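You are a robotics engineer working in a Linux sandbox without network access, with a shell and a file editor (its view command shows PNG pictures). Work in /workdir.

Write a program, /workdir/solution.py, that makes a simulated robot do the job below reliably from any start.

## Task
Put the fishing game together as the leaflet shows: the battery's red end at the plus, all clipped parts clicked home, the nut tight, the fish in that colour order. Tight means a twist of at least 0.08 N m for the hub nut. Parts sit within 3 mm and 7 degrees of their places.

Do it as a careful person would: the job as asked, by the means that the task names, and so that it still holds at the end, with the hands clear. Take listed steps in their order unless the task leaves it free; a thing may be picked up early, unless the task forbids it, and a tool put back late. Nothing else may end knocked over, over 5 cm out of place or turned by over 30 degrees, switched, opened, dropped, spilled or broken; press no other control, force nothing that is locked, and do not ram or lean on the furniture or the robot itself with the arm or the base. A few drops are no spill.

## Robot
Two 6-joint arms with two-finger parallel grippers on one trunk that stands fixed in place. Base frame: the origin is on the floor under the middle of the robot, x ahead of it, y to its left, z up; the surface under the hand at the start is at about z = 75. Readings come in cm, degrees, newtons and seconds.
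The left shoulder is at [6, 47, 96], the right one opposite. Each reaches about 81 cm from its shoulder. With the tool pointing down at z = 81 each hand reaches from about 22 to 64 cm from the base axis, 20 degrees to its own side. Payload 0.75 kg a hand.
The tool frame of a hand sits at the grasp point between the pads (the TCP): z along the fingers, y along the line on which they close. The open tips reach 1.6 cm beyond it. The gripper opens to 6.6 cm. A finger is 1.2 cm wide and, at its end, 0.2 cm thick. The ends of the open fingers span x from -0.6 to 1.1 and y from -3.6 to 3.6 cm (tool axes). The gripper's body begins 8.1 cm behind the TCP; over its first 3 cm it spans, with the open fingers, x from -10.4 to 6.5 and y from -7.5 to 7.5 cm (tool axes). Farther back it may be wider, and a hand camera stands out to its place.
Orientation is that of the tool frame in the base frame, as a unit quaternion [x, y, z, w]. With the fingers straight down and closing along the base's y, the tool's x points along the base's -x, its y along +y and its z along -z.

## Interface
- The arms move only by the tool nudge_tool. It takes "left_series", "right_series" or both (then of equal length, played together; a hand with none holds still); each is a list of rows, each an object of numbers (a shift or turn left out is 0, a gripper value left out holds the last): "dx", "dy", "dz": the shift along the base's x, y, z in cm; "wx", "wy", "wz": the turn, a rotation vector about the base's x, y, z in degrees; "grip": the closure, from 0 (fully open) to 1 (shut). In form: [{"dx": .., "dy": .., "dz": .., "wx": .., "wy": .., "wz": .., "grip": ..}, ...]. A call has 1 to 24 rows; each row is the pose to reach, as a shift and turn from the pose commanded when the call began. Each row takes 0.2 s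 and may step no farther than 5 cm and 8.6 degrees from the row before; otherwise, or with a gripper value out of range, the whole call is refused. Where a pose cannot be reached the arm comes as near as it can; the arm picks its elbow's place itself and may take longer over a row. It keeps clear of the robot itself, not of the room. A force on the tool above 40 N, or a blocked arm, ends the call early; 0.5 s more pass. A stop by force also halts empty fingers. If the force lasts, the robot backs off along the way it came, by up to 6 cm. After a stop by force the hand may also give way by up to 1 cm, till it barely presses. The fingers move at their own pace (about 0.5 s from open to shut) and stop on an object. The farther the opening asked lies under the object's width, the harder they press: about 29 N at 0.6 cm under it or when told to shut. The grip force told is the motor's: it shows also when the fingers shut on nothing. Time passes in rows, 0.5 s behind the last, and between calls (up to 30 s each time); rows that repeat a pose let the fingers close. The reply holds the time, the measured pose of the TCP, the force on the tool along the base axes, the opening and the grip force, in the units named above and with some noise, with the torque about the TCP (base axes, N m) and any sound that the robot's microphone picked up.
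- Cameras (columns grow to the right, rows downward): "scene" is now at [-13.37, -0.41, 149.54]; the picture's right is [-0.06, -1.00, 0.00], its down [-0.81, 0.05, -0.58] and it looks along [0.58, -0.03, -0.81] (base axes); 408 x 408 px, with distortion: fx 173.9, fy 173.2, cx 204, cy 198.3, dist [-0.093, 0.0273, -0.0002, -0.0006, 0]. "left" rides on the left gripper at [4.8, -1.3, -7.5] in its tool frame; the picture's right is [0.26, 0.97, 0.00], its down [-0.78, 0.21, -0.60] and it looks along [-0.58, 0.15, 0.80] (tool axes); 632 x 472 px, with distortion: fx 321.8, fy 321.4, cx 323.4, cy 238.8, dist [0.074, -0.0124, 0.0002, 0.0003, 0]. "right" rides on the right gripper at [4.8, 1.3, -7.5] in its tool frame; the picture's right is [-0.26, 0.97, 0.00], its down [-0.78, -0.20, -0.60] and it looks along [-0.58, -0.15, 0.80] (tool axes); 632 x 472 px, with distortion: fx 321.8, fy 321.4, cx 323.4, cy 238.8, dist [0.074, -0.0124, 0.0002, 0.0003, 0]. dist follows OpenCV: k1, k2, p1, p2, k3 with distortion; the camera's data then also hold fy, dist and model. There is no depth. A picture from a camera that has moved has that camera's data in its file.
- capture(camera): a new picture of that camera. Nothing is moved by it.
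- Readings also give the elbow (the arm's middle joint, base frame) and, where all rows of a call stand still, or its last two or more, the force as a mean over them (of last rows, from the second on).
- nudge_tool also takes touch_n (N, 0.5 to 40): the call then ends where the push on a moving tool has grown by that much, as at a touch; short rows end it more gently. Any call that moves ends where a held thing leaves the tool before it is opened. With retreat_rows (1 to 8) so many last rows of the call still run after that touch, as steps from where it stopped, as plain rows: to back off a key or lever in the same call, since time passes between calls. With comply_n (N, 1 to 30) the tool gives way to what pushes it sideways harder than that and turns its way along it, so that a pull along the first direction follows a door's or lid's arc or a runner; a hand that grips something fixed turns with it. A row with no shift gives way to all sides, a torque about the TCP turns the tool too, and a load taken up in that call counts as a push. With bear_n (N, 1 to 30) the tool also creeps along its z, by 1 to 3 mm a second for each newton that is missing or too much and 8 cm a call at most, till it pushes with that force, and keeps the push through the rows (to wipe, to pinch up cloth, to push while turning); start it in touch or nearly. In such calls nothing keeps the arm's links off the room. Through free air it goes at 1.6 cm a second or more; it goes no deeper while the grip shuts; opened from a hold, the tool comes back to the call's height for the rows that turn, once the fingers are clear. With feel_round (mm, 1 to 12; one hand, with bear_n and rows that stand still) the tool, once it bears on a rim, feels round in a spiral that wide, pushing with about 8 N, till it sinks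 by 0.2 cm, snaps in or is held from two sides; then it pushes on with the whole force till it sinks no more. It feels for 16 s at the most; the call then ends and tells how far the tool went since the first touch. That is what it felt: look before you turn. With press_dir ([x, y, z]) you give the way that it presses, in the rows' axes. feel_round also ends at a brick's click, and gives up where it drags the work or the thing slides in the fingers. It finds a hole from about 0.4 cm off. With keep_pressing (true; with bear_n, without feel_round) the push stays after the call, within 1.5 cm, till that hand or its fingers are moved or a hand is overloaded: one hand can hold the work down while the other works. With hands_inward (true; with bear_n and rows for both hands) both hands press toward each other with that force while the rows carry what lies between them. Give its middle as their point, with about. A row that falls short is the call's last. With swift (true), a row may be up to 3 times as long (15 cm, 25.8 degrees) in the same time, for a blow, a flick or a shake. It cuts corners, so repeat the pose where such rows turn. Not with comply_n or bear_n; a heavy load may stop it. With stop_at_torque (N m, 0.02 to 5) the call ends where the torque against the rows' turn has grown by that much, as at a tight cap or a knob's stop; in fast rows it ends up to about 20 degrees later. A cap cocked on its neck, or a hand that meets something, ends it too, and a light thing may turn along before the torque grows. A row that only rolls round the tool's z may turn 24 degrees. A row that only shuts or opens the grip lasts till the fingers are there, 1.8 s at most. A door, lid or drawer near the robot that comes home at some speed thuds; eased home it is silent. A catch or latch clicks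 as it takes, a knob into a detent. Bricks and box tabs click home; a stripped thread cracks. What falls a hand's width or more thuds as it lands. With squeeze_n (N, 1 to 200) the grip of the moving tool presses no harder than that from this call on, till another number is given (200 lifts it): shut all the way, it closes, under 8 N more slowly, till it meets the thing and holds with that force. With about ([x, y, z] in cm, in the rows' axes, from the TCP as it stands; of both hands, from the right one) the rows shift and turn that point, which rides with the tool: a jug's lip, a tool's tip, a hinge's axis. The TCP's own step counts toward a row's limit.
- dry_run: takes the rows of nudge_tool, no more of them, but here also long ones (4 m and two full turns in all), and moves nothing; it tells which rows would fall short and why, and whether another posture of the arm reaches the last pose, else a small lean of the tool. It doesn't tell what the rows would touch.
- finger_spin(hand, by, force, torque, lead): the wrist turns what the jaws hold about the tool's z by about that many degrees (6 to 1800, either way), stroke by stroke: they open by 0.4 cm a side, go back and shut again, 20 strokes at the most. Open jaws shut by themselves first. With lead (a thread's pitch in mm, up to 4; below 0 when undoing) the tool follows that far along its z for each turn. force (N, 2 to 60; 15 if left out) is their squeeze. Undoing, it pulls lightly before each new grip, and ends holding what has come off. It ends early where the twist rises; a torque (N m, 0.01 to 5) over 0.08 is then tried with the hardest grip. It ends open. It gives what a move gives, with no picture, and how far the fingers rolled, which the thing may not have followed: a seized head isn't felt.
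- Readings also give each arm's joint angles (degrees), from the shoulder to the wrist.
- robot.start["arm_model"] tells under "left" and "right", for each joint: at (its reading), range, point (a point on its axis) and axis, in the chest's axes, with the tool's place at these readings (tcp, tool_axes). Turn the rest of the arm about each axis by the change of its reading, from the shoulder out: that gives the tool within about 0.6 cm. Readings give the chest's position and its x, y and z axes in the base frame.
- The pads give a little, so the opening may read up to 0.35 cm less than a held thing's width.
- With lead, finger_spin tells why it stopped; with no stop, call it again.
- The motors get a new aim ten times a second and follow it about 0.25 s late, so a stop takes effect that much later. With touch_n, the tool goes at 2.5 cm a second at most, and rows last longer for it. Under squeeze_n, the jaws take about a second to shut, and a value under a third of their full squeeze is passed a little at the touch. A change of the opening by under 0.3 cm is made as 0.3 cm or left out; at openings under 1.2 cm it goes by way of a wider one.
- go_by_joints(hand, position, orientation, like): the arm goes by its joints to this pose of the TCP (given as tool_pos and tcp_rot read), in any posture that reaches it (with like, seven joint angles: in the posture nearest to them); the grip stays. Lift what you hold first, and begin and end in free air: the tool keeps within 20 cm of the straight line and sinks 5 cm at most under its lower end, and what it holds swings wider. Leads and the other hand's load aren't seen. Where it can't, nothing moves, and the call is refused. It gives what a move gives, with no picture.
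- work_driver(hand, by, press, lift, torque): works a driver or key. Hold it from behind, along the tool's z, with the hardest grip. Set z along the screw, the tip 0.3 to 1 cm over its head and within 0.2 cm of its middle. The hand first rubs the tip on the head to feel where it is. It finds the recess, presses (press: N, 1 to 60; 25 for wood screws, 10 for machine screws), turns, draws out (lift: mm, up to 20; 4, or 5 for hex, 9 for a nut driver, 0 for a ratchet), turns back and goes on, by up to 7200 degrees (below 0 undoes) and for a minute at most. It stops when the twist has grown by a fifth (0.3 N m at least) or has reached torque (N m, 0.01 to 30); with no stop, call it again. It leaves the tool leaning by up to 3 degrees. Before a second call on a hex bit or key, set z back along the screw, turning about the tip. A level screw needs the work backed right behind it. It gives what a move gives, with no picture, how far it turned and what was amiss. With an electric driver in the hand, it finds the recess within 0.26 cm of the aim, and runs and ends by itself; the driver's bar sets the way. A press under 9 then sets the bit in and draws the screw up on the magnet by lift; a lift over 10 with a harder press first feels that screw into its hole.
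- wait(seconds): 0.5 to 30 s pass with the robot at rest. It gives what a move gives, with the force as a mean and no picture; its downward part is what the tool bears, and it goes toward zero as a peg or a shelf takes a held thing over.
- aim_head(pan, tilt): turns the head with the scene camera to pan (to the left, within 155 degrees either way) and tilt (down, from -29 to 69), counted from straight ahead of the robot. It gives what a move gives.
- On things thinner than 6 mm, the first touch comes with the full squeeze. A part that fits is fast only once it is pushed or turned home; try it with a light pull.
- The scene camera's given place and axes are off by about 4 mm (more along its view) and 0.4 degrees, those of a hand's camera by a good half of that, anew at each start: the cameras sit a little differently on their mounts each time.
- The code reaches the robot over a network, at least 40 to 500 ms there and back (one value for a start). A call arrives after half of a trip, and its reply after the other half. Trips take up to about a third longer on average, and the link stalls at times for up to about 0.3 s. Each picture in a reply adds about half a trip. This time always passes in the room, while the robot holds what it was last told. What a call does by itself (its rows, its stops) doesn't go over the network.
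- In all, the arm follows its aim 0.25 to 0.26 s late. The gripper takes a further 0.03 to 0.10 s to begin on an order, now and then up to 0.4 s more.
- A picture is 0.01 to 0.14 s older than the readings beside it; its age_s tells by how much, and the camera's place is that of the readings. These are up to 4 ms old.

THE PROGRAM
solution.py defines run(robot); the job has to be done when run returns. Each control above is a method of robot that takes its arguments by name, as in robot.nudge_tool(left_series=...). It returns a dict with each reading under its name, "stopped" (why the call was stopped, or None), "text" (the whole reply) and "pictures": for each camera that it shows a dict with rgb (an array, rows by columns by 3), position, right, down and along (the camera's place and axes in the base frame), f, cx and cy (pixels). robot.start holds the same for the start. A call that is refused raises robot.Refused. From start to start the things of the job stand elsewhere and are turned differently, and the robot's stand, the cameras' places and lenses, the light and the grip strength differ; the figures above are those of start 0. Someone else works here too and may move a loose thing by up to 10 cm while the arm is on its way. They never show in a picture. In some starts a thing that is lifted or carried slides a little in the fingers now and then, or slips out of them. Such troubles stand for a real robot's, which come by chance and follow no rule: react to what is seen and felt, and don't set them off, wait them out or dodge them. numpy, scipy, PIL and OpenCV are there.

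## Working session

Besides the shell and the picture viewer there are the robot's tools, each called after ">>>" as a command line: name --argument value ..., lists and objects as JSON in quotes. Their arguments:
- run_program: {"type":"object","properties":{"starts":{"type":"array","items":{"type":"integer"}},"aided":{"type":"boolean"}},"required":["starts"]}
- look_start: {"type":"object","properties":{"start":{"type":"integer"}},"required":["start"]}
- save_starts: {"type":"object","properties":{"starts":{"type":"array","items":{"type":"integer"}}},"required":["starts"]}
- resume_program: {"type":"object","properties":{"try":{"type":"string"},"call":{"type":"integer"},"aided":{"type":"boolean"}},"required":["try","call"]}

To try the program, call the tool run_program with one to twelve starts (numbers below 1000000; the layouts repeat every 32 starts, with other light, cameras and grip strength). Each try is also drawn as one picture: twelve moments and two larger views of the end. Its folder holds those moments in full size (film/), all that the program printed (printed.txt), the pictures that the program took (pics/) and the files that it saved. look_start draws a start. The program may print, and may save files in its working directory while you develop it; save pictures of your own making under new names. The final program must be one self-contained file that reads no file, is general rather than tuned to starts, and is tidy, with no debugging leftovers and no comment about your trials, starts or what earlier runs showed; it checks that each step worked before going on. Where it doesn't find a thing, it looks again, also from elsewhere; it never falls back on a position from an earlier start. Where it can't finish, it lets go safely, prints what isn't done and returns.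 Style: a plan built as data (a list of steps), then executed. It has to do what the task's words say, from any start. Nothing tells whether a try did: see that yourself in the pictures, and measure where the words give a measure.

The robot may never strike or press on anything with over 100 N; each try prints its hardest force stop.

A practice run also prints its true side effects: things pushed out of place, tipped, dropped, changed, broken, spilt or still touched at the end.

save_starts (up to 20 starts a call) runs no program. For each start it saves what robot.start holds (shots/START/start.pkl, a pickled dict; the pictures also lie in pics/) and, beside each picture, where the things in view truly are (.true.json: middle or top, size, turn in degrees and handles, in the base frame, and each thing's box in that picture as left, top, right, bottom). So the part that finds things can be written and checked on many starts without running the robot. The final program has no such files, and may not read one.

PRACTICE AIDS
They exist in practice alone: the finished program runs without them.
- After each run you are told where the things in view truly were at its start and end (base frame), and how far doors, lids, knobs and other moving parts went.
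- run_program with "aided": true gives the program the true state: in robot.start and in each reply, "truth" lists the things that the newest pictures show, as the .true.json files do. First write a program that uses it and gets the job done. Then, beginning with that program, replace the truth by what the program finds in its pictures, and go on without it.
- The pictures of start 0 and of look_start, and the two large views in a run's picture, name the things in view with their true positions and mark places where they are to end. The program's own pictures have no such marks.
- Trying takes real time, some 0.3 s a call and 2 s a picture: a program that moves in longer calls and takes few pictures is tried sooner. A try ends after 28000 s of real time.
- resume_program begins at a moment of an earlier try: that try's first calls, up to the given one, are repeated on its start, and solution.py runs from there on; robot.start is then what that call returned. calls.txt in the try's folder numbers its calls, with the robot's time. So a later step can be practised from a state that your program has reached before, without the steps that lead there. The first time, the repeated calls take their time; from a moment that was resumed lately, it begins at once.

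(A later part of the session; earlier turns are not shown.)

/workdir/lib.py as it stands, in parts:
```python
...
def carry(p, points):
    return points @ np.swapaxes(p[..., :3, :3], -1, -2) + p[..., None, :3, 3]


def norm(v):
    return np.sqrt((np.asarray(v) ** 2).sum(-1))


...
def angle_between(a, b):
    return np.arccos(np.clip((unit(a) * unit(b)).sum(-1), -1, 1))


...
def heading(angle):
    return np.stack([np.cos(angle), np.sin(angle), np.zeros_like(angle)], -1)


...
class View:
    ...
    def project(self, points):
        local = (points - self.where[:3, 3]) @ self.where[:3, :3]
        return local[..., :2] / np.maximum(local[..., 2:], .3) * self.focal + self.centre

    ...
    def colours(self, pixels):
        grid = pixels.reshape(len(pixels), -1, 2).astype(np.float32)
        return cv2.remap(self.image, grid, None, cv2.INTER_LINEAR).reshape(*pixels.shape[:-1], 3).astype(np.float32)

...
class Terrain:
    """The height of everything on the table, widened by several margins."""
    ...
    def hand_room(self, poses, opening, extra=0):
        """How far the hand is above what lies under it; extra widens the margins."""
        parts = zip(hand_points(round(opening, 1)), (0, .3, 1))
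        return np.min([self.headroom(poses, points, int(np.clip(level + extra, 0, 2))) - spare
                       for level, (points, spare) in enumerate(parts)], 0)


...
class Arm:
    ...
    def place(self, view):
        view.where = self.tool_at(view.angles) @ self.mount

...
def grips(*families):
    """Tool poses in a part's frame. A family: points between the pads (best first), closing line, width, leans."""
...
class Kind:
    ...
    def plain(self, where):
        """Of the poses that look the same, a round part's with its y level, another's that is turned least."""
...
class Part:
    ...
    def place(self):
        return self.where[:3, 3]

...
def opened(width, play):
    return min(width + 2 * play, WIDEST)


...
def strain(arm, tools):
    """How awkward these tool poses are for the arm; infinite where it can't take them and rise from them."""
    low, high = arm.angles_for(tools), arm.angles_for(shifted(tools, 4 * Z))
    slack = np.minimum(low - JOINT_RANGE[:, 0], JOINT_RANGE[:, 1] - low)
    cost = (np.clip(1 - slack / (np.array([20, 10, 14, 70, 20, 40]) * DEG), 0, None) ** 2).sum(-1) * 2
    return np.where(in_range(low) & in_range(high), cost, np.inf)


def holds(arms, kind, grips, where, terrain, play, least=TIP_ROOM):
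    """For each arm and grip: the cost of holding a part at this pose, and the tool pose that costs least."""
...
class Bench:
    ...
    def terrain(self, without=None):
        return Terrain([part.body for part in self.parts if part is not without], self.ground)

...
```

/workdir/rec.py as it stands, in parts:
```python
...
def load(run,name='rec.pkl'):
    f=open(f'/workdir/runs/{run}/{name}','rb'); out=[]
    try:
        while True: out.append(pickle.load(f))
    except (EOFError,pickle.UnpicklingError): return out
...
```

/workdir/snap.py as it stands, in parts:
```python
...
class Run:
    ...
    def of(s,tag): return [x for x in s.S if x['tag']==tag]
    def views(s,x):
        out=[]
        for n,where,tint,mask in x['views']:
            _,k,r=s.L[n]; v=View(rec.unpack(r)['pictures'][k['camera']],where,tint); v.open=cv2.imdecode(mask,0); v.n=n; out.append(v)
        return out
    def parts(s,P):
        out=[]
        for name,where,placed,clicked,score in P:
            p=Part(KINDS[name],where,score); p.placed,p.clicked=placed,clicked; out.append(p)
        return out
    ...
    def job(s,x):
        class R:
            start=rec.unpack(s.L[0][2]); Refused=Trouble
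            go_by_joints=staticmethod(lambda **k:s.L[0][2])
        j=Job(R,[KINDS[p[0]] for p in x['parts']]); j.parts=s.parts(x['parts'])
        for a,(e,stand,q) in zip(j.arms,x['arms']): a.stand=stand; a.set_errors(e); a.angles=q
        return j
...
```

View /workdir/runs/032_start0/shots0.png

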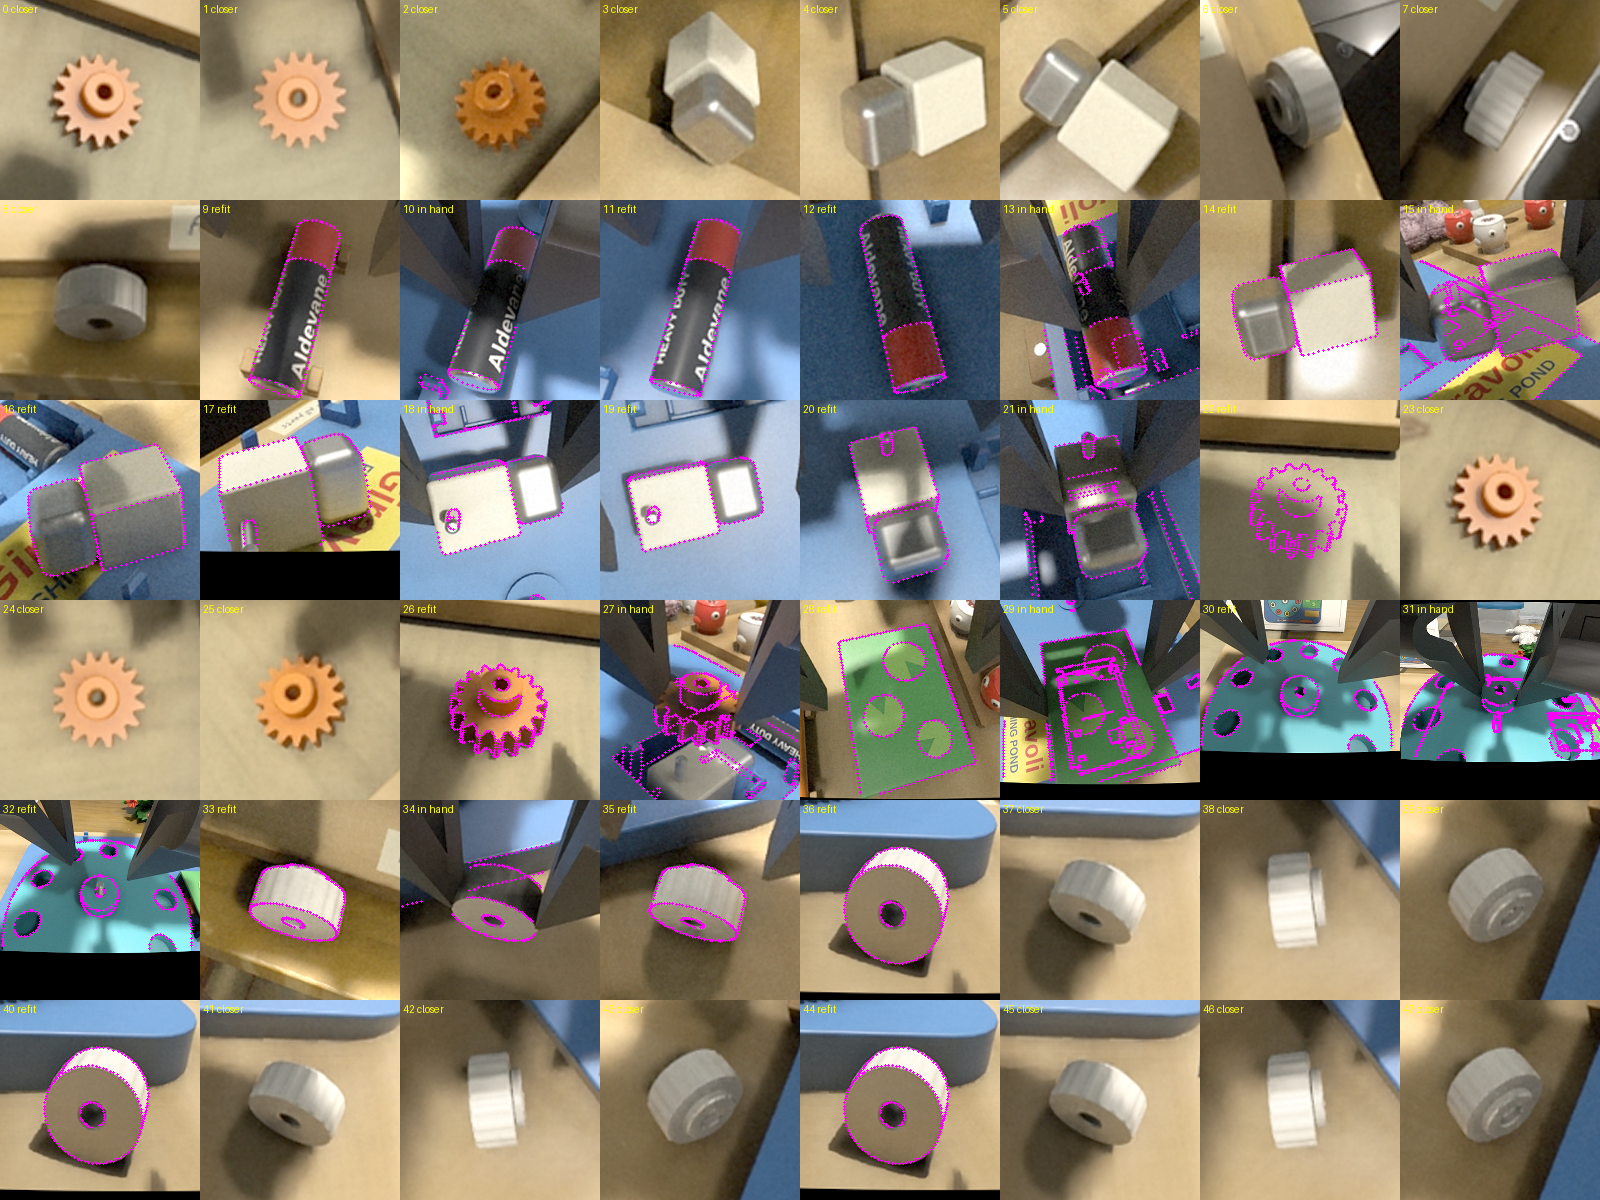

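```bash
cd /workdir; sed -n 150,235p runs/032_start18/log.txt | cut -c1-260; echo; tail -5 runs/032_start18/log.txt | cut -c1-300
```

```text
  turntable 0.63 [-0.    3.81  4.92] -0.2
  TAP [0. 0.] rim 1.2 (0.12 0.05 1.08) (-0.28 0.06 -0.02) [-0.5, -1.1, 2.6]
  turntable 0.42 [0.03 3.81 4.92] 0.6
  refit white fish 0.57 0.57 0.8 [ 0.03 -0.05  0.03] [-2.08  9.36  5.63] 1 #69 true [-2.1, 9.4, 5.6] t0
===== red fish 0 1284.3 1250.7
leg red fish right cost 0.4 0.7 tilt 19 None
  refit red fish 0.54 0.54 0.91 [ 0.11 -0.08 -0.01] [ 11.14 -19.04   3.14] 1 #70 true [11.0, -19.0, 3.1] t0
  at part [-0.05 -0.06 -0.16] width 2.43
  in hand 0.6 0.6 [-0.    0.01 -0.01  0.7  -1.6  -0.28] base 0.75 [-0.03 -0.05] [-5.38  6.89  8.85] #71 true [-5.4, 6.9, 8.8] t2
  turntable 0.41 [0.07 3.83 4.91] 0.7
  TAP [0. 0.] rim 1.2 (-0.22 0.01 0.36) [-5.8, -13.5, 1.4]
  turntable 0.37 [0.05 3.86 4.9 ] 2.6
  refit red fish 0.51 0.5 0.92 [0.02 0.12 0.06] [-5.31  6.68  5.66] 1 #72 true [-5.3, 6.7, 5.6] t0
===== yellow fish 0 1319.3 1250.7
leg yellow fish right cost 2.7 2.7 tilt 40 None
  refit yellow fish 0.58 0.59 0.88 [0.1  0.06 0.  ] [ 23.5  -30.05   1.32] 0 #73 true [23.4, -30.1, 1.2] t78
  at part [-0.03  0.11  0.04] width 2.42
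  in hand 0.15 0.14 [0.03 0.02 0.02 1.11 0.5  1.01] base 0.74 [-0.    0.04] [-6.03  2.6   8.66] #74 true [-6.1, 2.7, 8.5] t0
TROUBLE the yellow fish has turned in the fingers
  in hand 0.15 0.16 [-0.01  0.02  0.05  0.71 -1.69  0.65] base 0.8 [ 0.01 -0.01] [-5.99 -4.94  7.35] #75 true [-6.0, -4.9, 7.3] t0
  STOP stopped in row 16 (right hand): the force on the tool changed by as much as was asked; the commanded pose now lies on the row's line, as far along as the tool got []
closer yellow fish [ -0.5 -17.5   2.7] 0.34 3 [('yellow fish', [-0.5, -17.5, 2.7], 0.39), ('yellow fish', [-0.5, -17.5, 2.7], 0.39)]
  stock yellow fish [ -0.5  -17.47   2.66] 78 0.39
  missing []
===== yellow fish 1 1397.4 1250.7
leg yellow fish right cost 4.9 3.3 tilt 38 None
  refit yellow fish 0.37 0.37 0.8 [0.02 0.04 0.  ] [ -0.48 -17.43   2.67] 1 #79 true [-0.6, -17.4, 2.6] t78
  at part [-0.06 -0.03 -0.1 ] width 2.42
  in hand 0.11 0.1 [-0.03  0.02 -0.01  0.62  1.03  0.61] base 0.74 [0.01 0.01] [-5.9   2.43  8.6 ] #80 true [-5.9, 2.5, 8.6] t1
TROUBLE the yellow fish has turned in the fingers
  in hand 0.12 0.15 [-0.02  0.    0.    0.52  1.77  0.38] base 0.81 [-0.01 -0.01] [-5.93 -5.    7.39] #81 true [-5.9, -5.0, 7.4] t1
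  STOP stopped in row 15 (right hand): the force on the tool changed by as much as was asked; the commanded pose now lies on the row's line, as far along as the tool got []
closer yellow fish [ -6.3 -11.6   4.7] 0.37 3 [('yellow fish', [-6.3, -11.5, 4.7], 0.33), ('yellow fish', [-6.3, -11.5, 4.7], 0.33)]
  stock yellow fish [ -6.27 -11.55   4.7 ] 78 0.33
  missing []
===== yellow fish 2 1474.2 1250.7
leg yellow fish right cost 3.8 2.7 tilt 40 None
  refit yellow fish 0.39 0.39 0.81 [0.03 0.01 0.01] [ -6.24 -11.54   4.71] 1 #85 true [-6.3, -11.5, 4.6] t78
  at part [0.07 0.01 0.02] width 2.42
  in hand 0.11 0.12 [ 0.03 -0.    0.03  0.21 -1.6   0.2 ] base 0.71 [-0.01  0.03] [-5.79  2.46  8.69] #86 true [-5.8, 2.6, 8.6] t1
TROUBLE the yellow fish has turned in the fingers
  in hand 0.15 0.15 [ 0.04 -0.    0.02  0.45 -1.22  0.38] base 0.82 [-0.   -0.02] [-5.99 -4.83  7.36] #87 true [-6.0, -4.8, 7.3] t1
  STOP stopped in row 16 (right hand): the force on the tool changed by as much as was asked; the commanded pose now lies on the row's line, as far along as the tool got []
closer yellow fish [ -6.4 -11.8   4.7] 0.33 3 [('yellow fish', [-6.5, -11.8, 4.7], 0.4), ('yellow fish', [-6.5, -11.8, 4.7], 0.41)]
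  stock yellow fish [ -6.47 -11.79   4.69] 79 0.41
  missing []
===== yellow fish 3 1550.2 1250.7
leg yellow fish right cost 5.7 1.5 tilt 50 None
  refit yellow fish 0.39 0.4 0.81 [ 0.09  0.03 -0.01] [ -6.38 -11.76   4.68] 3 #91 true [-6.5, -11.7, 4.6] t78
  at part [ 0.13 -0.18 -0.05] width 2.42
  in hand 0.15 0.18 [ 0.08 -0.03 -0.13 -1.78 -1.54 -1.16] base 0.66 [ 0.02 -0.01] [-5.89  2.5   8.7 ] #92 true [-5.9, 2.5, 8.8] t2
TROUBLE the yellow fish has turned in the fingers
  in hand 0.22 0.33 [ 0.13 -0.01 -0.29 -2.49 -2.52 -1.16] base 0.73 [-0.01 -0.02] [-6.06 -4.95  7.91] #93 true [-6.0, -4.9, 7.8] t2
  refit yellow fish 0.43 0.42 0.57 [0.22 0.08 0.03] [-5.82 -4.9   5.13] 2 #94 true [-5.8, -5.0, 5.1] t0
===== yellow fish 4 1596.3 1250.7
leg yellow fish left cost 0.0 0.0 tilt 2 None
  refit yellow fish 0.34 0.34 0.67 [ 0.   -0.06  0.  ] [-5.82 -4.96  5.13] 0 #95 true [-5.8, -5.0, 5.1] t0
  at part [0.04 0.11 0.1 ] width 2.41
  in hand 0.42 0.41 [-0.06 -0.01 -0.03 -0.16 -1.95  0.09] base 0.6 [-0.    0.01] [-5.71  2.26  8.54] #96 true [-5.7, 2.3, 8.5] t2
  turntable 0.31 [0.02 3.81 4.9 ] 2.7
  TAP [0. 0.] rim 1.2 (0.03 0.03 0.80) [-0.7, 2.5, 1.6]
  turntable 0.33 [-0.    3.82  4.91] 0.3
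  refit yellow fish 0.43 0.42 0.66 [-0.08  0.13  0.05] [-5.99  2.86  5.65] 1 #97 true [-5.9, 2.9, 5.6] t0
===== white fish 0 1604.3 1634.9
leg white fish right cost 0.0 0.0 tilt 1 None
  refit white fish 0.59 0.59 0.89 [ 0.02 -0.04  0.02] [  2.21 -24.65   3.19] 1 #98 true [2.2, -24.6, 3.1] t0
  at part [-0.06 -0.2   0.06] width 2.44
  in hand 0.49 0.44 [-0.23  0.01  0.01  1.89 -6.82  0.15] base 0.6 [ 0.01 -0.  ] [-3.73 -1.04  8.54] #99 true [-3.9, -0.9, 8.5] t3
  turntable 0.51 [0.02 3.83 4.89] -0.0
  TAP [0. 0.] rim 1.2 (0.07 0.01 1.07) (0.11 0.03 1.05) (-0.03 0.04 1.03) (-0.19 -0.08 0.96) [-2.7, -5.6, 2.9]
  turntable 0.27 [0.02 3.84 4.89] -2.7
  refit white fish 0.6 0.6 0.94 [-0.27  0.32  0.09] [-4.13 -0.48  5.69] 2 #100 true [-4.1, -0.4, 5.6] t0
TROUBLE the white fish does not sit at its place
  missing ['white fish']
closer white fish [-17.9  47.9   1.4] 0.21 3 []
closer white fish [-16.3  26.6   2. ] 0.18 3 []
closer white fish [15.6 18.4  2.8] 0.18 3 []
  missing ['white fish']
  missing ['white fish']
closer white fish [-17.9  44.7   2. ] 0.16 3 []
  missing ['white fish']
closer white fish [-16.5  26.3   2.2] 0.19 3 []
closer white fish [15.5 18.4  2.8] 0.17 3 []
  missing ['white fish']
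  missing ['white fish']
closer white fish [16.  18.9  2.6] 0.22 3 []

  missing ['white fish']
closer white fish [16.  18.9  2.6] 0.22 3 []
closer white fish [-17.9  45.1   2. ] 0.17 3 []
  missing ['white fish']
END 2698.3
```

```bash
cd /workdir; sed -n 20,50p runs/032_start20/log.txt | cut -c1-260; echo; sed -n 155,167p runs/032_start5/log.txt | cut -c1-260; ls runs/032_start18
```

```text
  TAP [0. 0.] rim 0.33 (0.28 -0.04 0.36) (0.25 -0.03 0.36) (0.11 -0.02 0.38) (-0.08 0.02 0.15) (-0.09 0.04 0.05) [7.7, 9.9, 3.3]
  PRESS 13 [-0.07 -0.06  0.04] False [-1.9, -1.2, 6.2]
  PRESS 21 [-0.02 -0.03 -0.07] True [-7.3, -7.4, 22.7]
===== cog 0 270.8 235.3
leg cog left cost 0.5 11.9 tilt 22 (array([-6. , -3. ,  4.7]), array([-0.9, -0.5,  0. ]))
  refit cog 0.53 0.53 0.94 [-0.04 -0.02 -0.  ] [ 4.35 38.85  0.85] 4 #16 true [4.4, 38.8, 0.8] t131
  at part [-0.09 -0.1   0.05] width 2.14
  in hand 0.43 0.46 [-0.12  0.05 -0.04  0.28  1.65 -0.73] base 0.66 [0.01 0.01] [-6.01 -3.26  7.14] #17 true [-5.9, -3.1, 7.3] t91
  refit cog 0.06 0.11 0.51 [-0.36 -0.2   0.  ] [-6.3  -3.36  4.71] 4 #18 true [-7.1, -3.8, 4.0] t180
TROUBLE the cog is not where it should be
closer cog [-7.1 -3.8  4. ] 0.49 3 [('cog', [-7.1, -3.8, 4.1], 0.48)]
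  stock nut [-14.82  14.77   2.14] 2 0.64
  stock cog [-7.07 -3.8   4.06] 179 0.48
  missing []
===== cog 1 277.8 325.0
leg cog right cost 2.8 13.2 tilt 50 (array([ -6. , -10. ,   4.8]), array([-0.9,  0.5,  0. ]))
  refit cog 0.49 0.5 0.85 [-0.05  0.08  0.02] [-7.12 -3.72  4.08] 1 #22 true [-7.1, -3.8, 4.0] t180
  off part [0.08 0.06 0.2 ] [-3.6, -7.5, 3.4]
  at part [ 0.   -0.08 -0.15] width 2.22
  in hand 0.57 0.58 [-0.06  0.01 -0.02 -0.26 -0.15  0.58] base 0.69 [0.01 0.04] [ -5.86 -10.13   7.21] #23 true [-5.9, -10.1, 7.2] t90
  refit cog 0.36 0.37 0.74 [-0.08 -0.31  0.  ] [ -6.07 -10.24   4.77] 0 #24 true [-6.2, -10.2, 4.5] t90
leg cog right cost 3.6 3.9 tilt 50 None
  refit cog 0.17 0.2 0.81 [-0.24  0.03 -0.  ] [ -6.32 -10.22   4.77] 3 #25 true [-6.2, -10.2, 4.5] t90
TROUBLE the cog is not where it should be
closer cog [ -6.1 -10.3   4.5] 0.41 3 [('cog', [-6.2, -10.3, 4.6], 0.39), ('cog', [-6.2, -10.3, 4.6], 0.38)]
closer cog [-10.6 -22.2   3.9] 0.35 3 []
  stock nut [-14.82  14.77   2.14] 2 0.64
  stock cog [ -6.16 -10.25   4.56] 89 0.39
  missing []
===== cog 2 408.7 333.2
leg cog right cost 3.5 3.9 tilt 49 None

  in hand 0.56 0.6 [ 0.12  0.   -0.07  0.81  5.61 -0.12] base 0.63 [0.01 0.  ] [-2.04  9.4   8.84] #58 true [-2.0, 9.4, 8.8] t5
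  turntable 0.34 [0.01 3.84 4.96] 1.3
  TAP [0. 0.] rim 1.2 (0.09 0.08 0.78) [-0.2, 0.0, 2.9]
  turntable 0.36 [0.02 3.82 4.97] -0.4
  refit white fish 0.63 0.63 0.87 [ 0.06 -0.01  0.16] [-1.95  9.45  5.76] 0 #59 true [-1.9, 9.3, 5.6] t0
===== red fish 0 991.4 1014.9
TROUBLE no grip gets the red fish to its place
closer red fish [ 16.2 -17.6   1.2] 0.27 3 [('red fish', [16.2, -17.6, 1.2], 0.34), ('red fish', [16.2, -17.6, 1.2], 0.33)]
  stock red fish [ 16.23 -17.57   1.23] 89 0.34
  missing []
===== red fish 1 1037.6 1021.9
TROUBLE no grip gets the red fish to its place
closer red fish [ 16.2 -17.6   1.3] 0.28 3 [('red fish', [16.2, -17.6, 1.3], 0.35), ('red fish', [16.2, -17.6, 1.3], 0.35)]
calls.txt
film
film.png
log.txt
pics
printed.txt
rec.pkl
shots0.png
shots1.png
shots2.png
snap.pkl
solution.py
```

View /workdir/runs/032_start18/shots1.png

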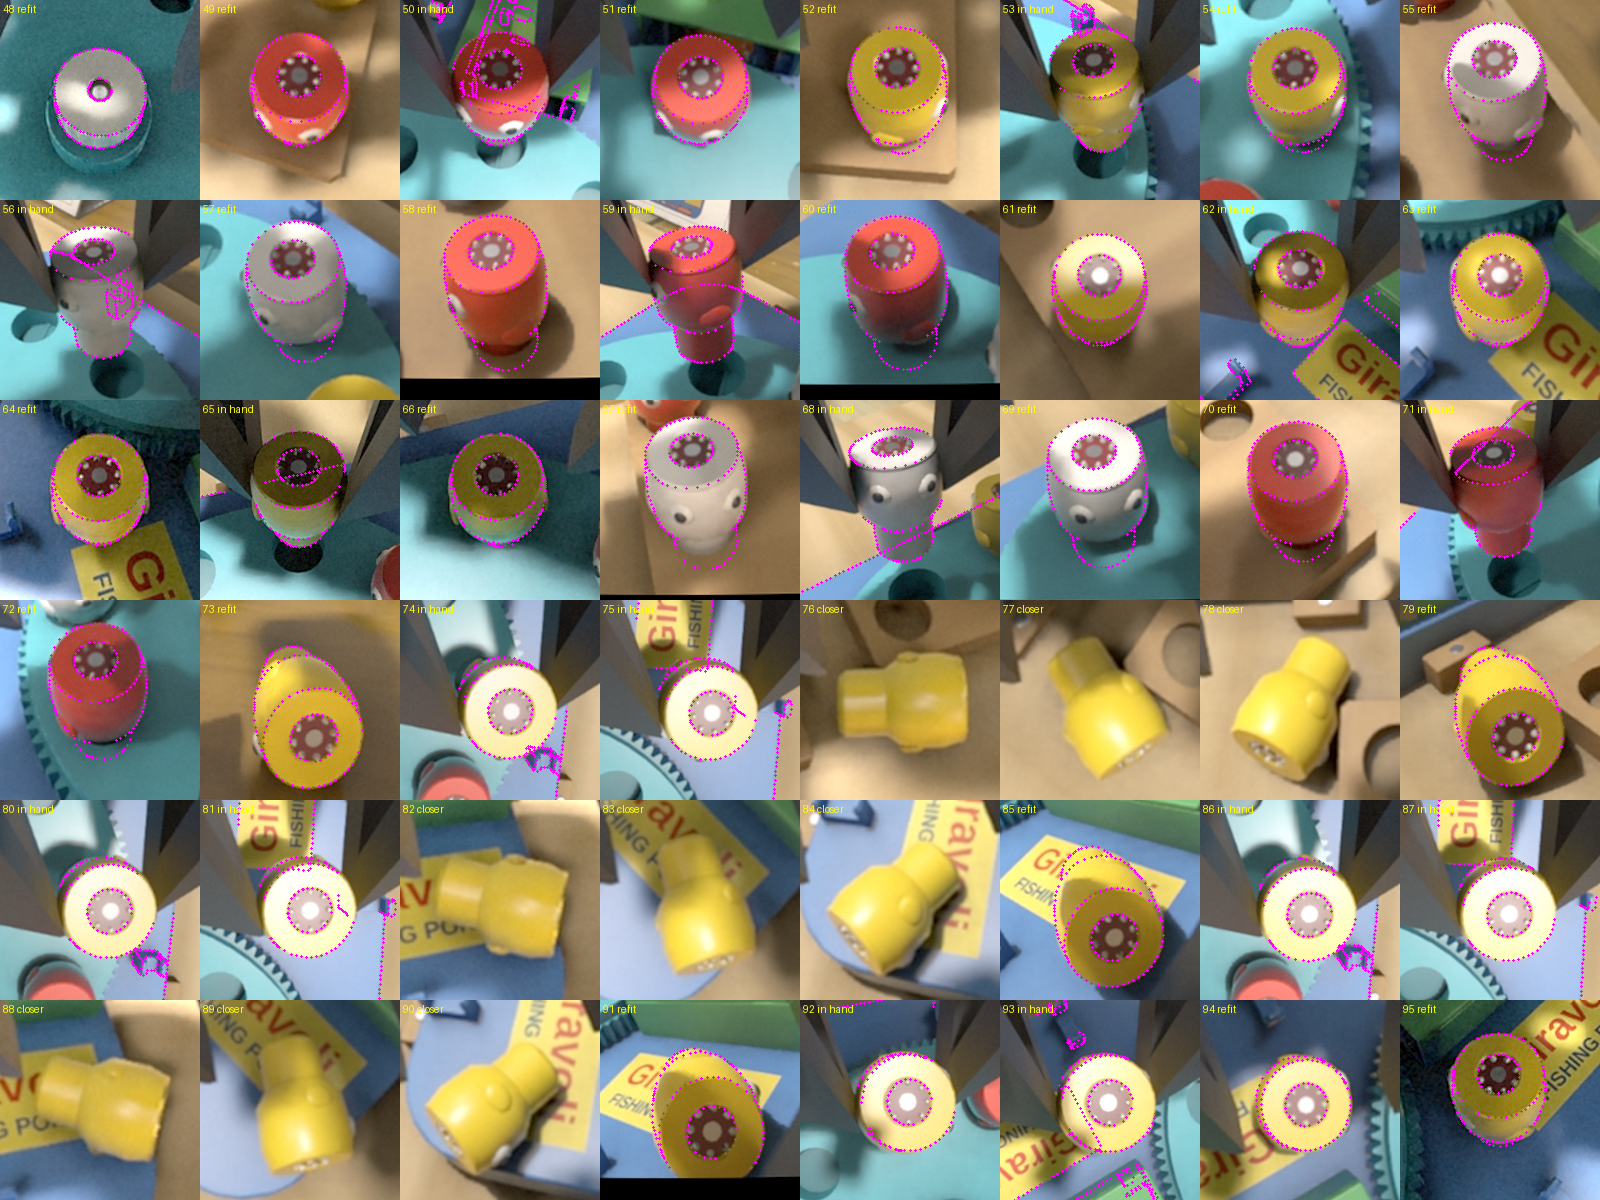

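View /workdir/runs/032_start5/shots1.png

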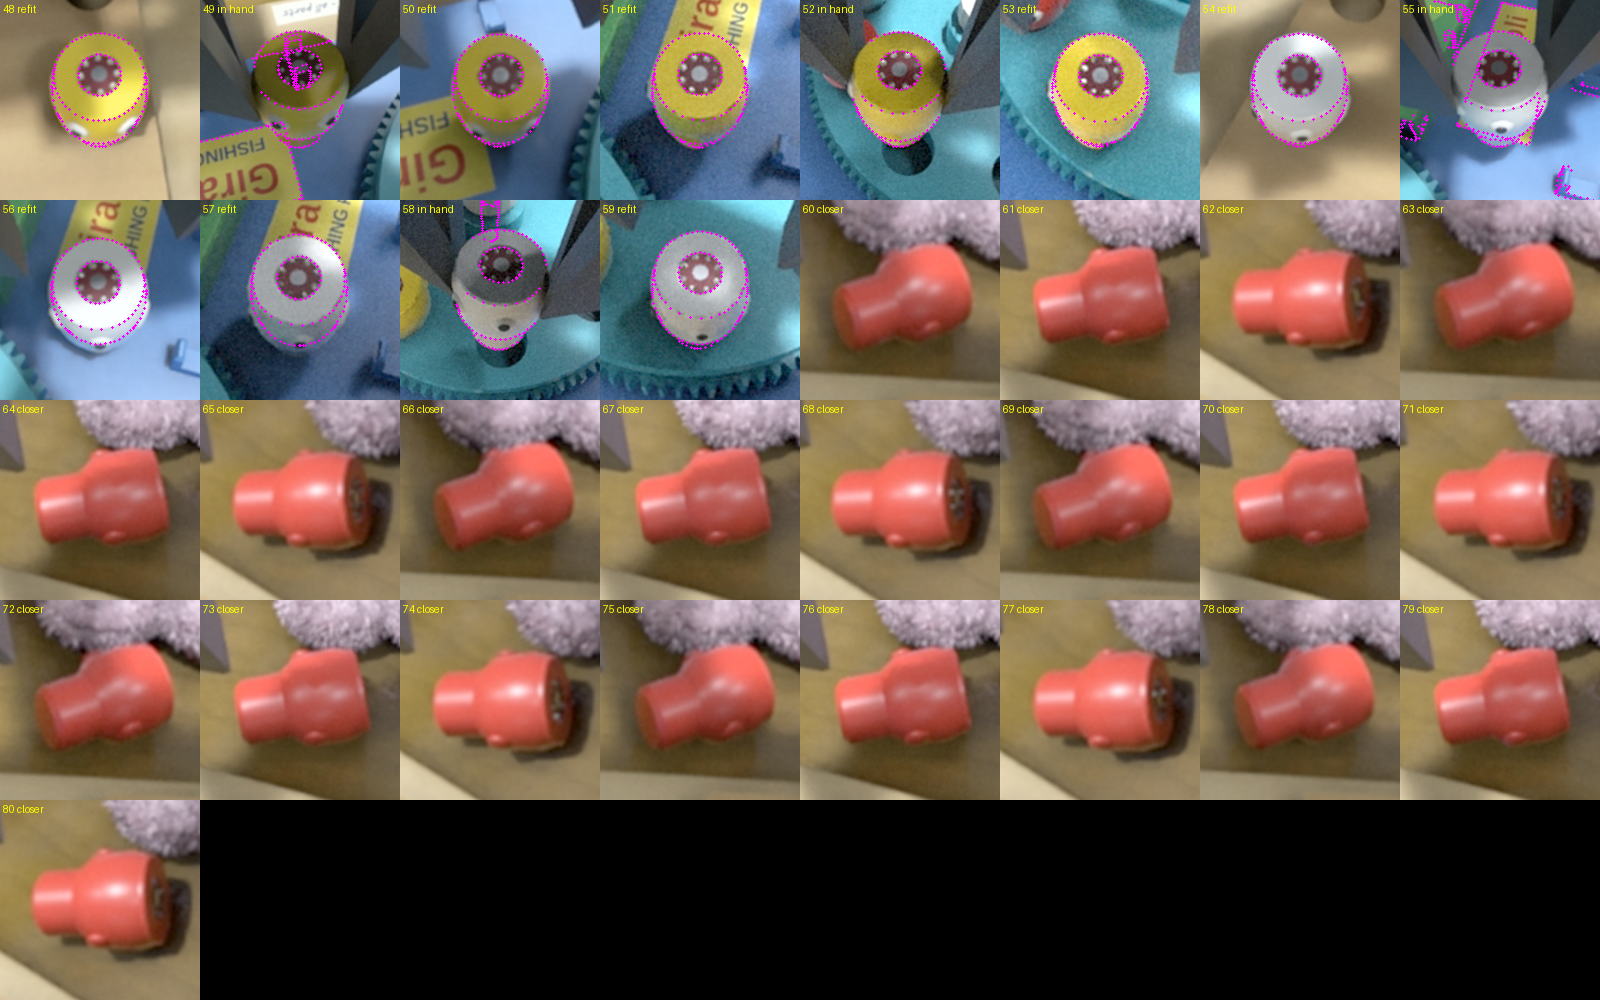

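```bash
cd /workdir; cat > t34.py <<'EOF'
from snap import *
R=Run('032_start5'); x=R.of('fetch')[-1]; j=R.job(x); part=j.parts[x['part']]; kind=part.kind; T=j.terrain(part)
print(part.where, [(p.kind.name,p.place.round(1)) for p in j.parts if not p.placed])
tools=(kind.plain(part.where)@kind.turns[:,None]@kind.grips.tools).reshape(-1,4,4)
tilt,sway=angle_between(tools[:,:3,2],-Z),abs(tools[:,2,1]); ok=(tilt<75*DEG)&(sway<.7); tools=tools[ok]; tilt=tilt[ok]
st=np.array([strain(a,tools) for a in j.arms]); room=np.array([T.hand_room(tools,opened(2.6,.4),e) for e in (-1,0,1)])
T2=Terrain([p.body for p in j.parts if p is not part],Terrain(j.fixed)); room2=T2.hand_room(tools,opened(2.6,.4),-1)
print(len(tools),np.isfinite(st).sum(1),(room>.12).sum(1))
for k in np.argsort(-room[0])[:200]:
    if np.isfinite(st[:,k]).any(): print(round(tilt[k]/DEG),tools[k][:3,2].round(2),tools[k][:3,1].round(2),st[:,k].round(1),room[:,k].round(2),room2[k].round(2))
print('goal',holds(j.arms,kind,kind.grips,x['goal'],T,.25)[0].min())
EOF
python3 t34.py | head -50; python3 - <<'EOF'
import json,glob
for f in sorted(glob.glob('/workdir/shots/5/pics/*scene*.true.json')):
    for t in json.load(open(f)) if isinstance(json.load(open(f)),list) else json.load(open(f)).get('things',[]):
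        if 'fish' not in t['name']: print({k:t[k] for k in t if k!='box'})
EOF
```

```text
[[  0.009   0.894   0.448  16.207]
 [ -0.018   0.448  -0.894 -17.586]
 [ -1.     -0.      0.021   1.248]
 [  0.      0.      0.      1.   ]] [('rod', array([-10. , -25. ,   2.6])), ('yellow fish', array([ 16.1, -33.5,   1.7])), ('rod', array([-13.6, -25. ,   2.5])), ('white fish', array([ 11. , -24.6,   3.1])), ('red fish', array([ 16.2, -17.6,   1.2]))]
300 [24  0] [2 2 0]
32 [ 0.53  0.05 -0.85] [0.77 0.4  0.5 ] [ 0. inf] [-0.38 -0.92 -1.1 ] -0.38
30 [ 0.46  0.21 -0.87] [0.77 0.4  0.5 ] [ 0. inf] [-0.39 -1.3  -1.4 ] -0.39
30 [ 0.46  0.21 -0.87] [-0.77 -0.4  -0.5 ] [ 0. inf] [-0.73 -0.73 -1.4 ] -0.73
30 [ 0.46  0.21 -0.87] [0.77 0.4  0.5 ] [ 0. inf] [-0.74 -0.74 -1.4 ] -0.74
30 [ 0.46  0.21 -0.87] [-0.77 -0.4  -0.5 ] [ 0. inf] [-0.74 -0.74 -1.4 ] -0.74
31 [ 0.37  0.36 -0.86] [0.77 0.4  0.5 ] [ 0. inf] [-0.76 -0.91 -1.82] -0.76
41 [ 0.17  0.63 -0.76] [-0.77 -0.4  -0.5 ] [0.4 inf] [-0.81 -1.27 -2.27] -0.81
35 [ 0.27  0.5  -0.82] [-0.77 -0.4  -0.5 ] [ 0. inf] [-0.82 -1.14 -2.15] -0.82
31 [ 0.37  0.36 -0.86] [-0.77 -0.4  -0.5 ] [ 0. inf] [-0.84 -0.85 -1.71] -0.84
31 [ 0.37  0.36 -0.86] [-0.77 -0.4  -0.5 ] [ 0. inf] [-0.85 -0.85 -1.72] -0.85
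31 [ 0.37  0.36 -0.86] [0.77 0.4  0.5 ] [ 0. inf] [-0.92 -0.92 -1.83] -0.92
32 [ 0.53  0.05 -0.85] [0.77 0.4  0.5 ] [ 0. inf] [-0.93 -0.93 -1.1 ] -0.93
41 [ 0.17  0.63 -0.76] [0.77 0.4  0.5 ] [0.6 inf] [-0.95 -1.49 -2.61] -0.95
35 [ 0.27  0.5  -0.82] [0.77 0.4  0.5 ] [ 0. inf] [-0.97 -0.97 -2.31] -0.97
35 [ 0.27  0.5  -0.82] [0.77 0.4  0.5 ] [ 0. inf] [-0.97 -1.28 -2.38] -0.97
32 [ 0.53  0.05 -0.85] [-0.77 -0.4  -0.5 ] [ 0. inf] [-0.98 -0.98 -0.98] -0.98
32 [ 0.53  0.05 -0.85] [-0.77 -0.4  -0.5 ] [ 0. inf] [-0.99 -0.99 -0.99] -0.99
41 [ 0.17  0.63 -0.76] [0.77 0.4  0.5 ] [0.6 inf] [-1.02 -1.03 -2.59] -1.02
35 [ 0.27  0.5  -0.82] [-0.77 -0.4  -0.5 ] [ 0. inf] [-1.12 -1.14 -2.16] -1.12
36 [ 0.58 -0.11 -0.81] [0.77 0.4  0.5 ] [0.4 inf] [-1.17 -1.17 -1.93] -1.17
36 [ 0.58 -0.11 -0.81] [0.77 0.4  0.5 ] [0.4 inf] [-1.18 -1.18 -2.21] -1.18
41 [ 0.17  0.63 -0.76] [-0.77 -0.4  -0.5 ] [0.4 inf] [-1.25 -1.28 -2.71] -1.25
36 [ 0.58 -0.11 -0.81] [-0.77 -0.4  -0.5 ] [0.5 inf] [-1.29 -1.29 -2.45] -1.29
36 [ 0.58 -0.11 -0.81] [-0.77 -0.4  -0.5 ] [0.6 inf] [-1.58 -1.58 -3.45] -1.3
goal 0.0
{'name': 'pond turntable', 'centre': [50.3, 30.5, 77.8], 'size': [15.8, 15.8, 2.8], 'yaw': -90.0, 'tilt': 0, 'foot_top_z': [76.4, 79.2]}
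{'name': 'game battery', 'centre': [36.3, 30.0, 77.6], 'size': [1.4, 5.0, 1.4], 'yaw': -90.0, 'tilt': 0, 'foot_top_z': [76.9, 78.3]}
{'name': 'geared motor', 'centre': [42.7, -14.0, 77.7], 'size': [4.0, 2.2, 2.7], 'yaw': -90.0, 'tilt': 0, 'foot_top_z': [76.4, 79.1]}
{'name': 'motor housing', 'centre': [42.5, -24.0, 77.4], 'size': [8.5, 5.9, 2.0], 'yaw': -90.0, 'tilt': 0, 'foot_top_z': [76.4, 78.4]}
{'name': 'hub nut', 'centre': [30.1, 16.1, 76.3], 'size': [2.6, 2.6, 1.4], 'yaw': 156.0, 'tilt': 56, 'foot_top_z': [74.6, 78.0]}
```

```bash
cd /workdir; cat > st1.py <<'EOF'
import re,glob,sys,numpy as np
rows=[]
for f in sorted(sum([glob.glob(f'/workdir/runs/{p}_start*/log.txt') for p in sys.argv[1:]],[])):
    for l in open(f):
        m=re.match(r'  refit (\D+) (\S+) (\S+) (\S+) \[.*?\] \[(.*?)\] (\d+) #(\d+) true \[(.*?)\]',l)
        if m:
            e=np.linalg.norm(np.array(m[5].split(),float)-np.array(m[8].split(','),float)); s=float(m[3]) if float(m[3])>float(m[2])+.06 else float(m[2])
            rows.append((s,float(m[4]),round(e,2),m[1],f.split('/')[-2],m[7]))
print(len(rows))
for r in sorted(rows):
    if r[0]<.38 or r[1]<.55 or r[2]>.35: print(r)
EOF
python3 st1.py 031 032; cat > t35.py <<'EOF'
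from snap import *
R=Run('032_start18')
for x in R.of('refit'):
    p=R.parts(x['parts'])[x['part']]
    if p.kind.name=='yellow fish':
        v=R.views(x)[0]; P=carry(p.where,heading(np.arange(6)*1.05)*.9+1.78*Z); print(p.place.round(1),v.colours(v.project(P)).astype(int).tolist())
EOF
python3 t35.py
```

```text
[  2.2 -19.    3.2] [[112, 86, 13], [109, 85, 11], [110, 86, 11], [113, 87, 13], [111, 85, 9], [111, 86, 11]]
[ 3.9 -0.8  5.6] [[120, 94, 16], [122, 96, 18], [121, 95, 15], [122, 96, 15], [124, 96, 16], [143, 113, 23]]
[  6.7 -30.2   3.1] [[255, 255, 189], [255, 248, 168], [255, 229, 141], [127, 97, 16], [119, 92, 13], [180, 150, 85]]
[-5.9 -4.9  5.1] [[145, 113, 21], [150, 118, 23], [166, 131, 31], [128, 100, 14], [100, 78, 9], [81, 64, 9]]
[-5.9 -4.8  5.1] [[58, 47, 4], [58, 47, 6], [70, 56, 5], [87, 70, 10], [64, 52, 8], [56, 46, 4]]
[2.1 9.4 5.6] [[43, 36, 5], [40, 33, 2], [43, 36, 4], [40, 33, 3], [45, 37, 5], [43, 35, 5]]
[ 23.4 -30.1   1.3] [[132, 96, 8], [134, 96, 10], [146, 104, 10], [160, 115, 16], [154, 111, 16], [143, 103, 13]]
[ -0.5 -17.5   2.7] [[106, 76, 8], [119, 84, 14], [122, 88, 13], [130, 95, 13], [98, 67, 5], [83, 56, 4]]
[ -6.3 -11.5   4.7] [[79, 53, 6], [94, 65, 7], [122, 86, 10], [118, 83, 11], [111, 78, 11], [102, 74, 14]]
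[ -6.5 -11.8   4.7] [[75, 50, 5], [109, 80, 9], [150, 110, 15], [108, 76, 7], [101, 70, 6], [86, 59, 6]]
[-6.  -5.   5.1] [[253, 219, 94], [254, 227, 112], [255, 239, 146], [221, 187, 77], [255, 239, 141], [255, 228, 112]]
[-5.8 -4.9  5.1] [[55, 45, 7], [54, 44, 4], [58, 46, 6], [72, 58, 5], [76, 59, 3], [59, 47, 4]]
[-5.9  2.7  5.6] [[53, 43, 4], [52, 42, 5], [52, 42, 4], [65, 53, 4], [66, 52, 4], [54, 44, 6]]Traceback (most recent call last):
  File "/workdir/st1.py", line 7, in <module>
    e=np.linalg.norm(np.array(m[5].split(),float)-np.array(m[8].split(','),float)); s=float(m[3]) if float(m[3])>float(m[2])+.06 else float(m[2])
                                                                                                                 ~~~~~^^^^^^
ValueError: could not convert string to float: 'fish'
```

```bash
cd /workdir; sed -i 's/(\\D+) (\\S+) (\\S+) (\\S+) /(\\D+) ([\\d.]+) ([\\d.]+) ([\\d.]+) /' st1.py; python3 st1.py 031 032; grep -h "in hand" runs/032_start*/log.txt | awk '{print $3}' | sort -n | head -30 | tr '\n' ' '; echo; grep -h "  turntable" runs/032_start*/log.txt | awk '{print $2}' | sort -n | tr '\n' ' '
```

```text
234
(0.02, 0.0, np.float64(6.35), 'cog', '032_start0', '22')
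(0.06, 0.51, np.float64(1.16), 'cog', '032_start20', '18')
(0.17, 0.81, np.float64(0.3), 'cog', '032_start20', '25')
(0.26, 0.84, np.float64(0.06), 'cog', '032_start20', '32')
(0.3, 0.55, np.float64(0.02), 'yellow fish', '032_start20', '90')
(0.34, 0.58, np.float64(0.05), 'yellow fish', '032_start20', '91')
(0.34, 0.67, np.float64(0.05), 'yellow fish', '032_start18', '95')
(0.35, 0.7, np.float64(0.05), 'yellow fish', '032_start5', '33')
(0.36, 0.74, np.float64(0.3), 'cog', '032_start20', '24')
(0.36, 0.81, np.float64(0.12), 'yellow fish', '032_start5', '51')
(0.37, 0.8, np.float64(0.14), 'yellow fish', '032_start18', '79')
(0.38, 0.19, np.float64(0.18), 'nut', '032_start0', '40')
(0.38, 0.2, np.float64(0.17), 'nut', '032_start0', '52')
(0.39, 0.18, np.float64(0.17), 'nut', '032_start0', '60')
(0.39, 0.19, np.float64(0.16), 'nut', '032_start0', '48')
(0.39, 0.19, np.float64(0.18), 'nut', '032_start0', '36')
(0.39, 0.19, np.float64(0.18), 'nut', '032_start0', '44')
(0.4, 0.18, np.float64(0.19), 'nut', '032_start0', '56')
(0.75, 0.96, np.float64(3.47), 'rod', '032_start16', '72')
0.11 0.11 0.12 0.15 0.15 0.15 0.15 0.22 0.26 0.27 0.31 0.32 0.34 0.35 0.36 0.37 0.38 0.39 0.4 0.4 0.4 0.41 0.41 0.41 0.42 0.42 0.42 0.42 0.42 0.42 
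0.27 0.27 0.31 0.31 0.31 0.32 0.32 0.33 0.33 0.33 0.34 0.34 0.34 0.35 0.36 0.36 0.36 0.36 0.37 0.37 0.37 0.39 0.4 0.4 0.4 0.4 0.41 0.41 0.42 0.42 0.42 0.44 0.44 0.44 0.44 0.44 0.45 0.46 0.47 0.47 0.47 0.49 0.49 0.5 0.5 0.51 0.54 0.54 0.54 0.55 0.55 0.56 0.6 0.61 0.61 0.62 0.63 0.63 0.63 0.64 0.64 0.65 0.65 0.65 0.66 0.66 0.66 0.66 0.66 0.67 0.67 0.68 0.68 0.68 0.68 0.69 0.71 0.71 0.72 0.72 0.72 0.73 0.75 0.75 0.76 0.76 0.78 0.79 0.79 0.79 0.8 0.81 0.81 0.83 
```

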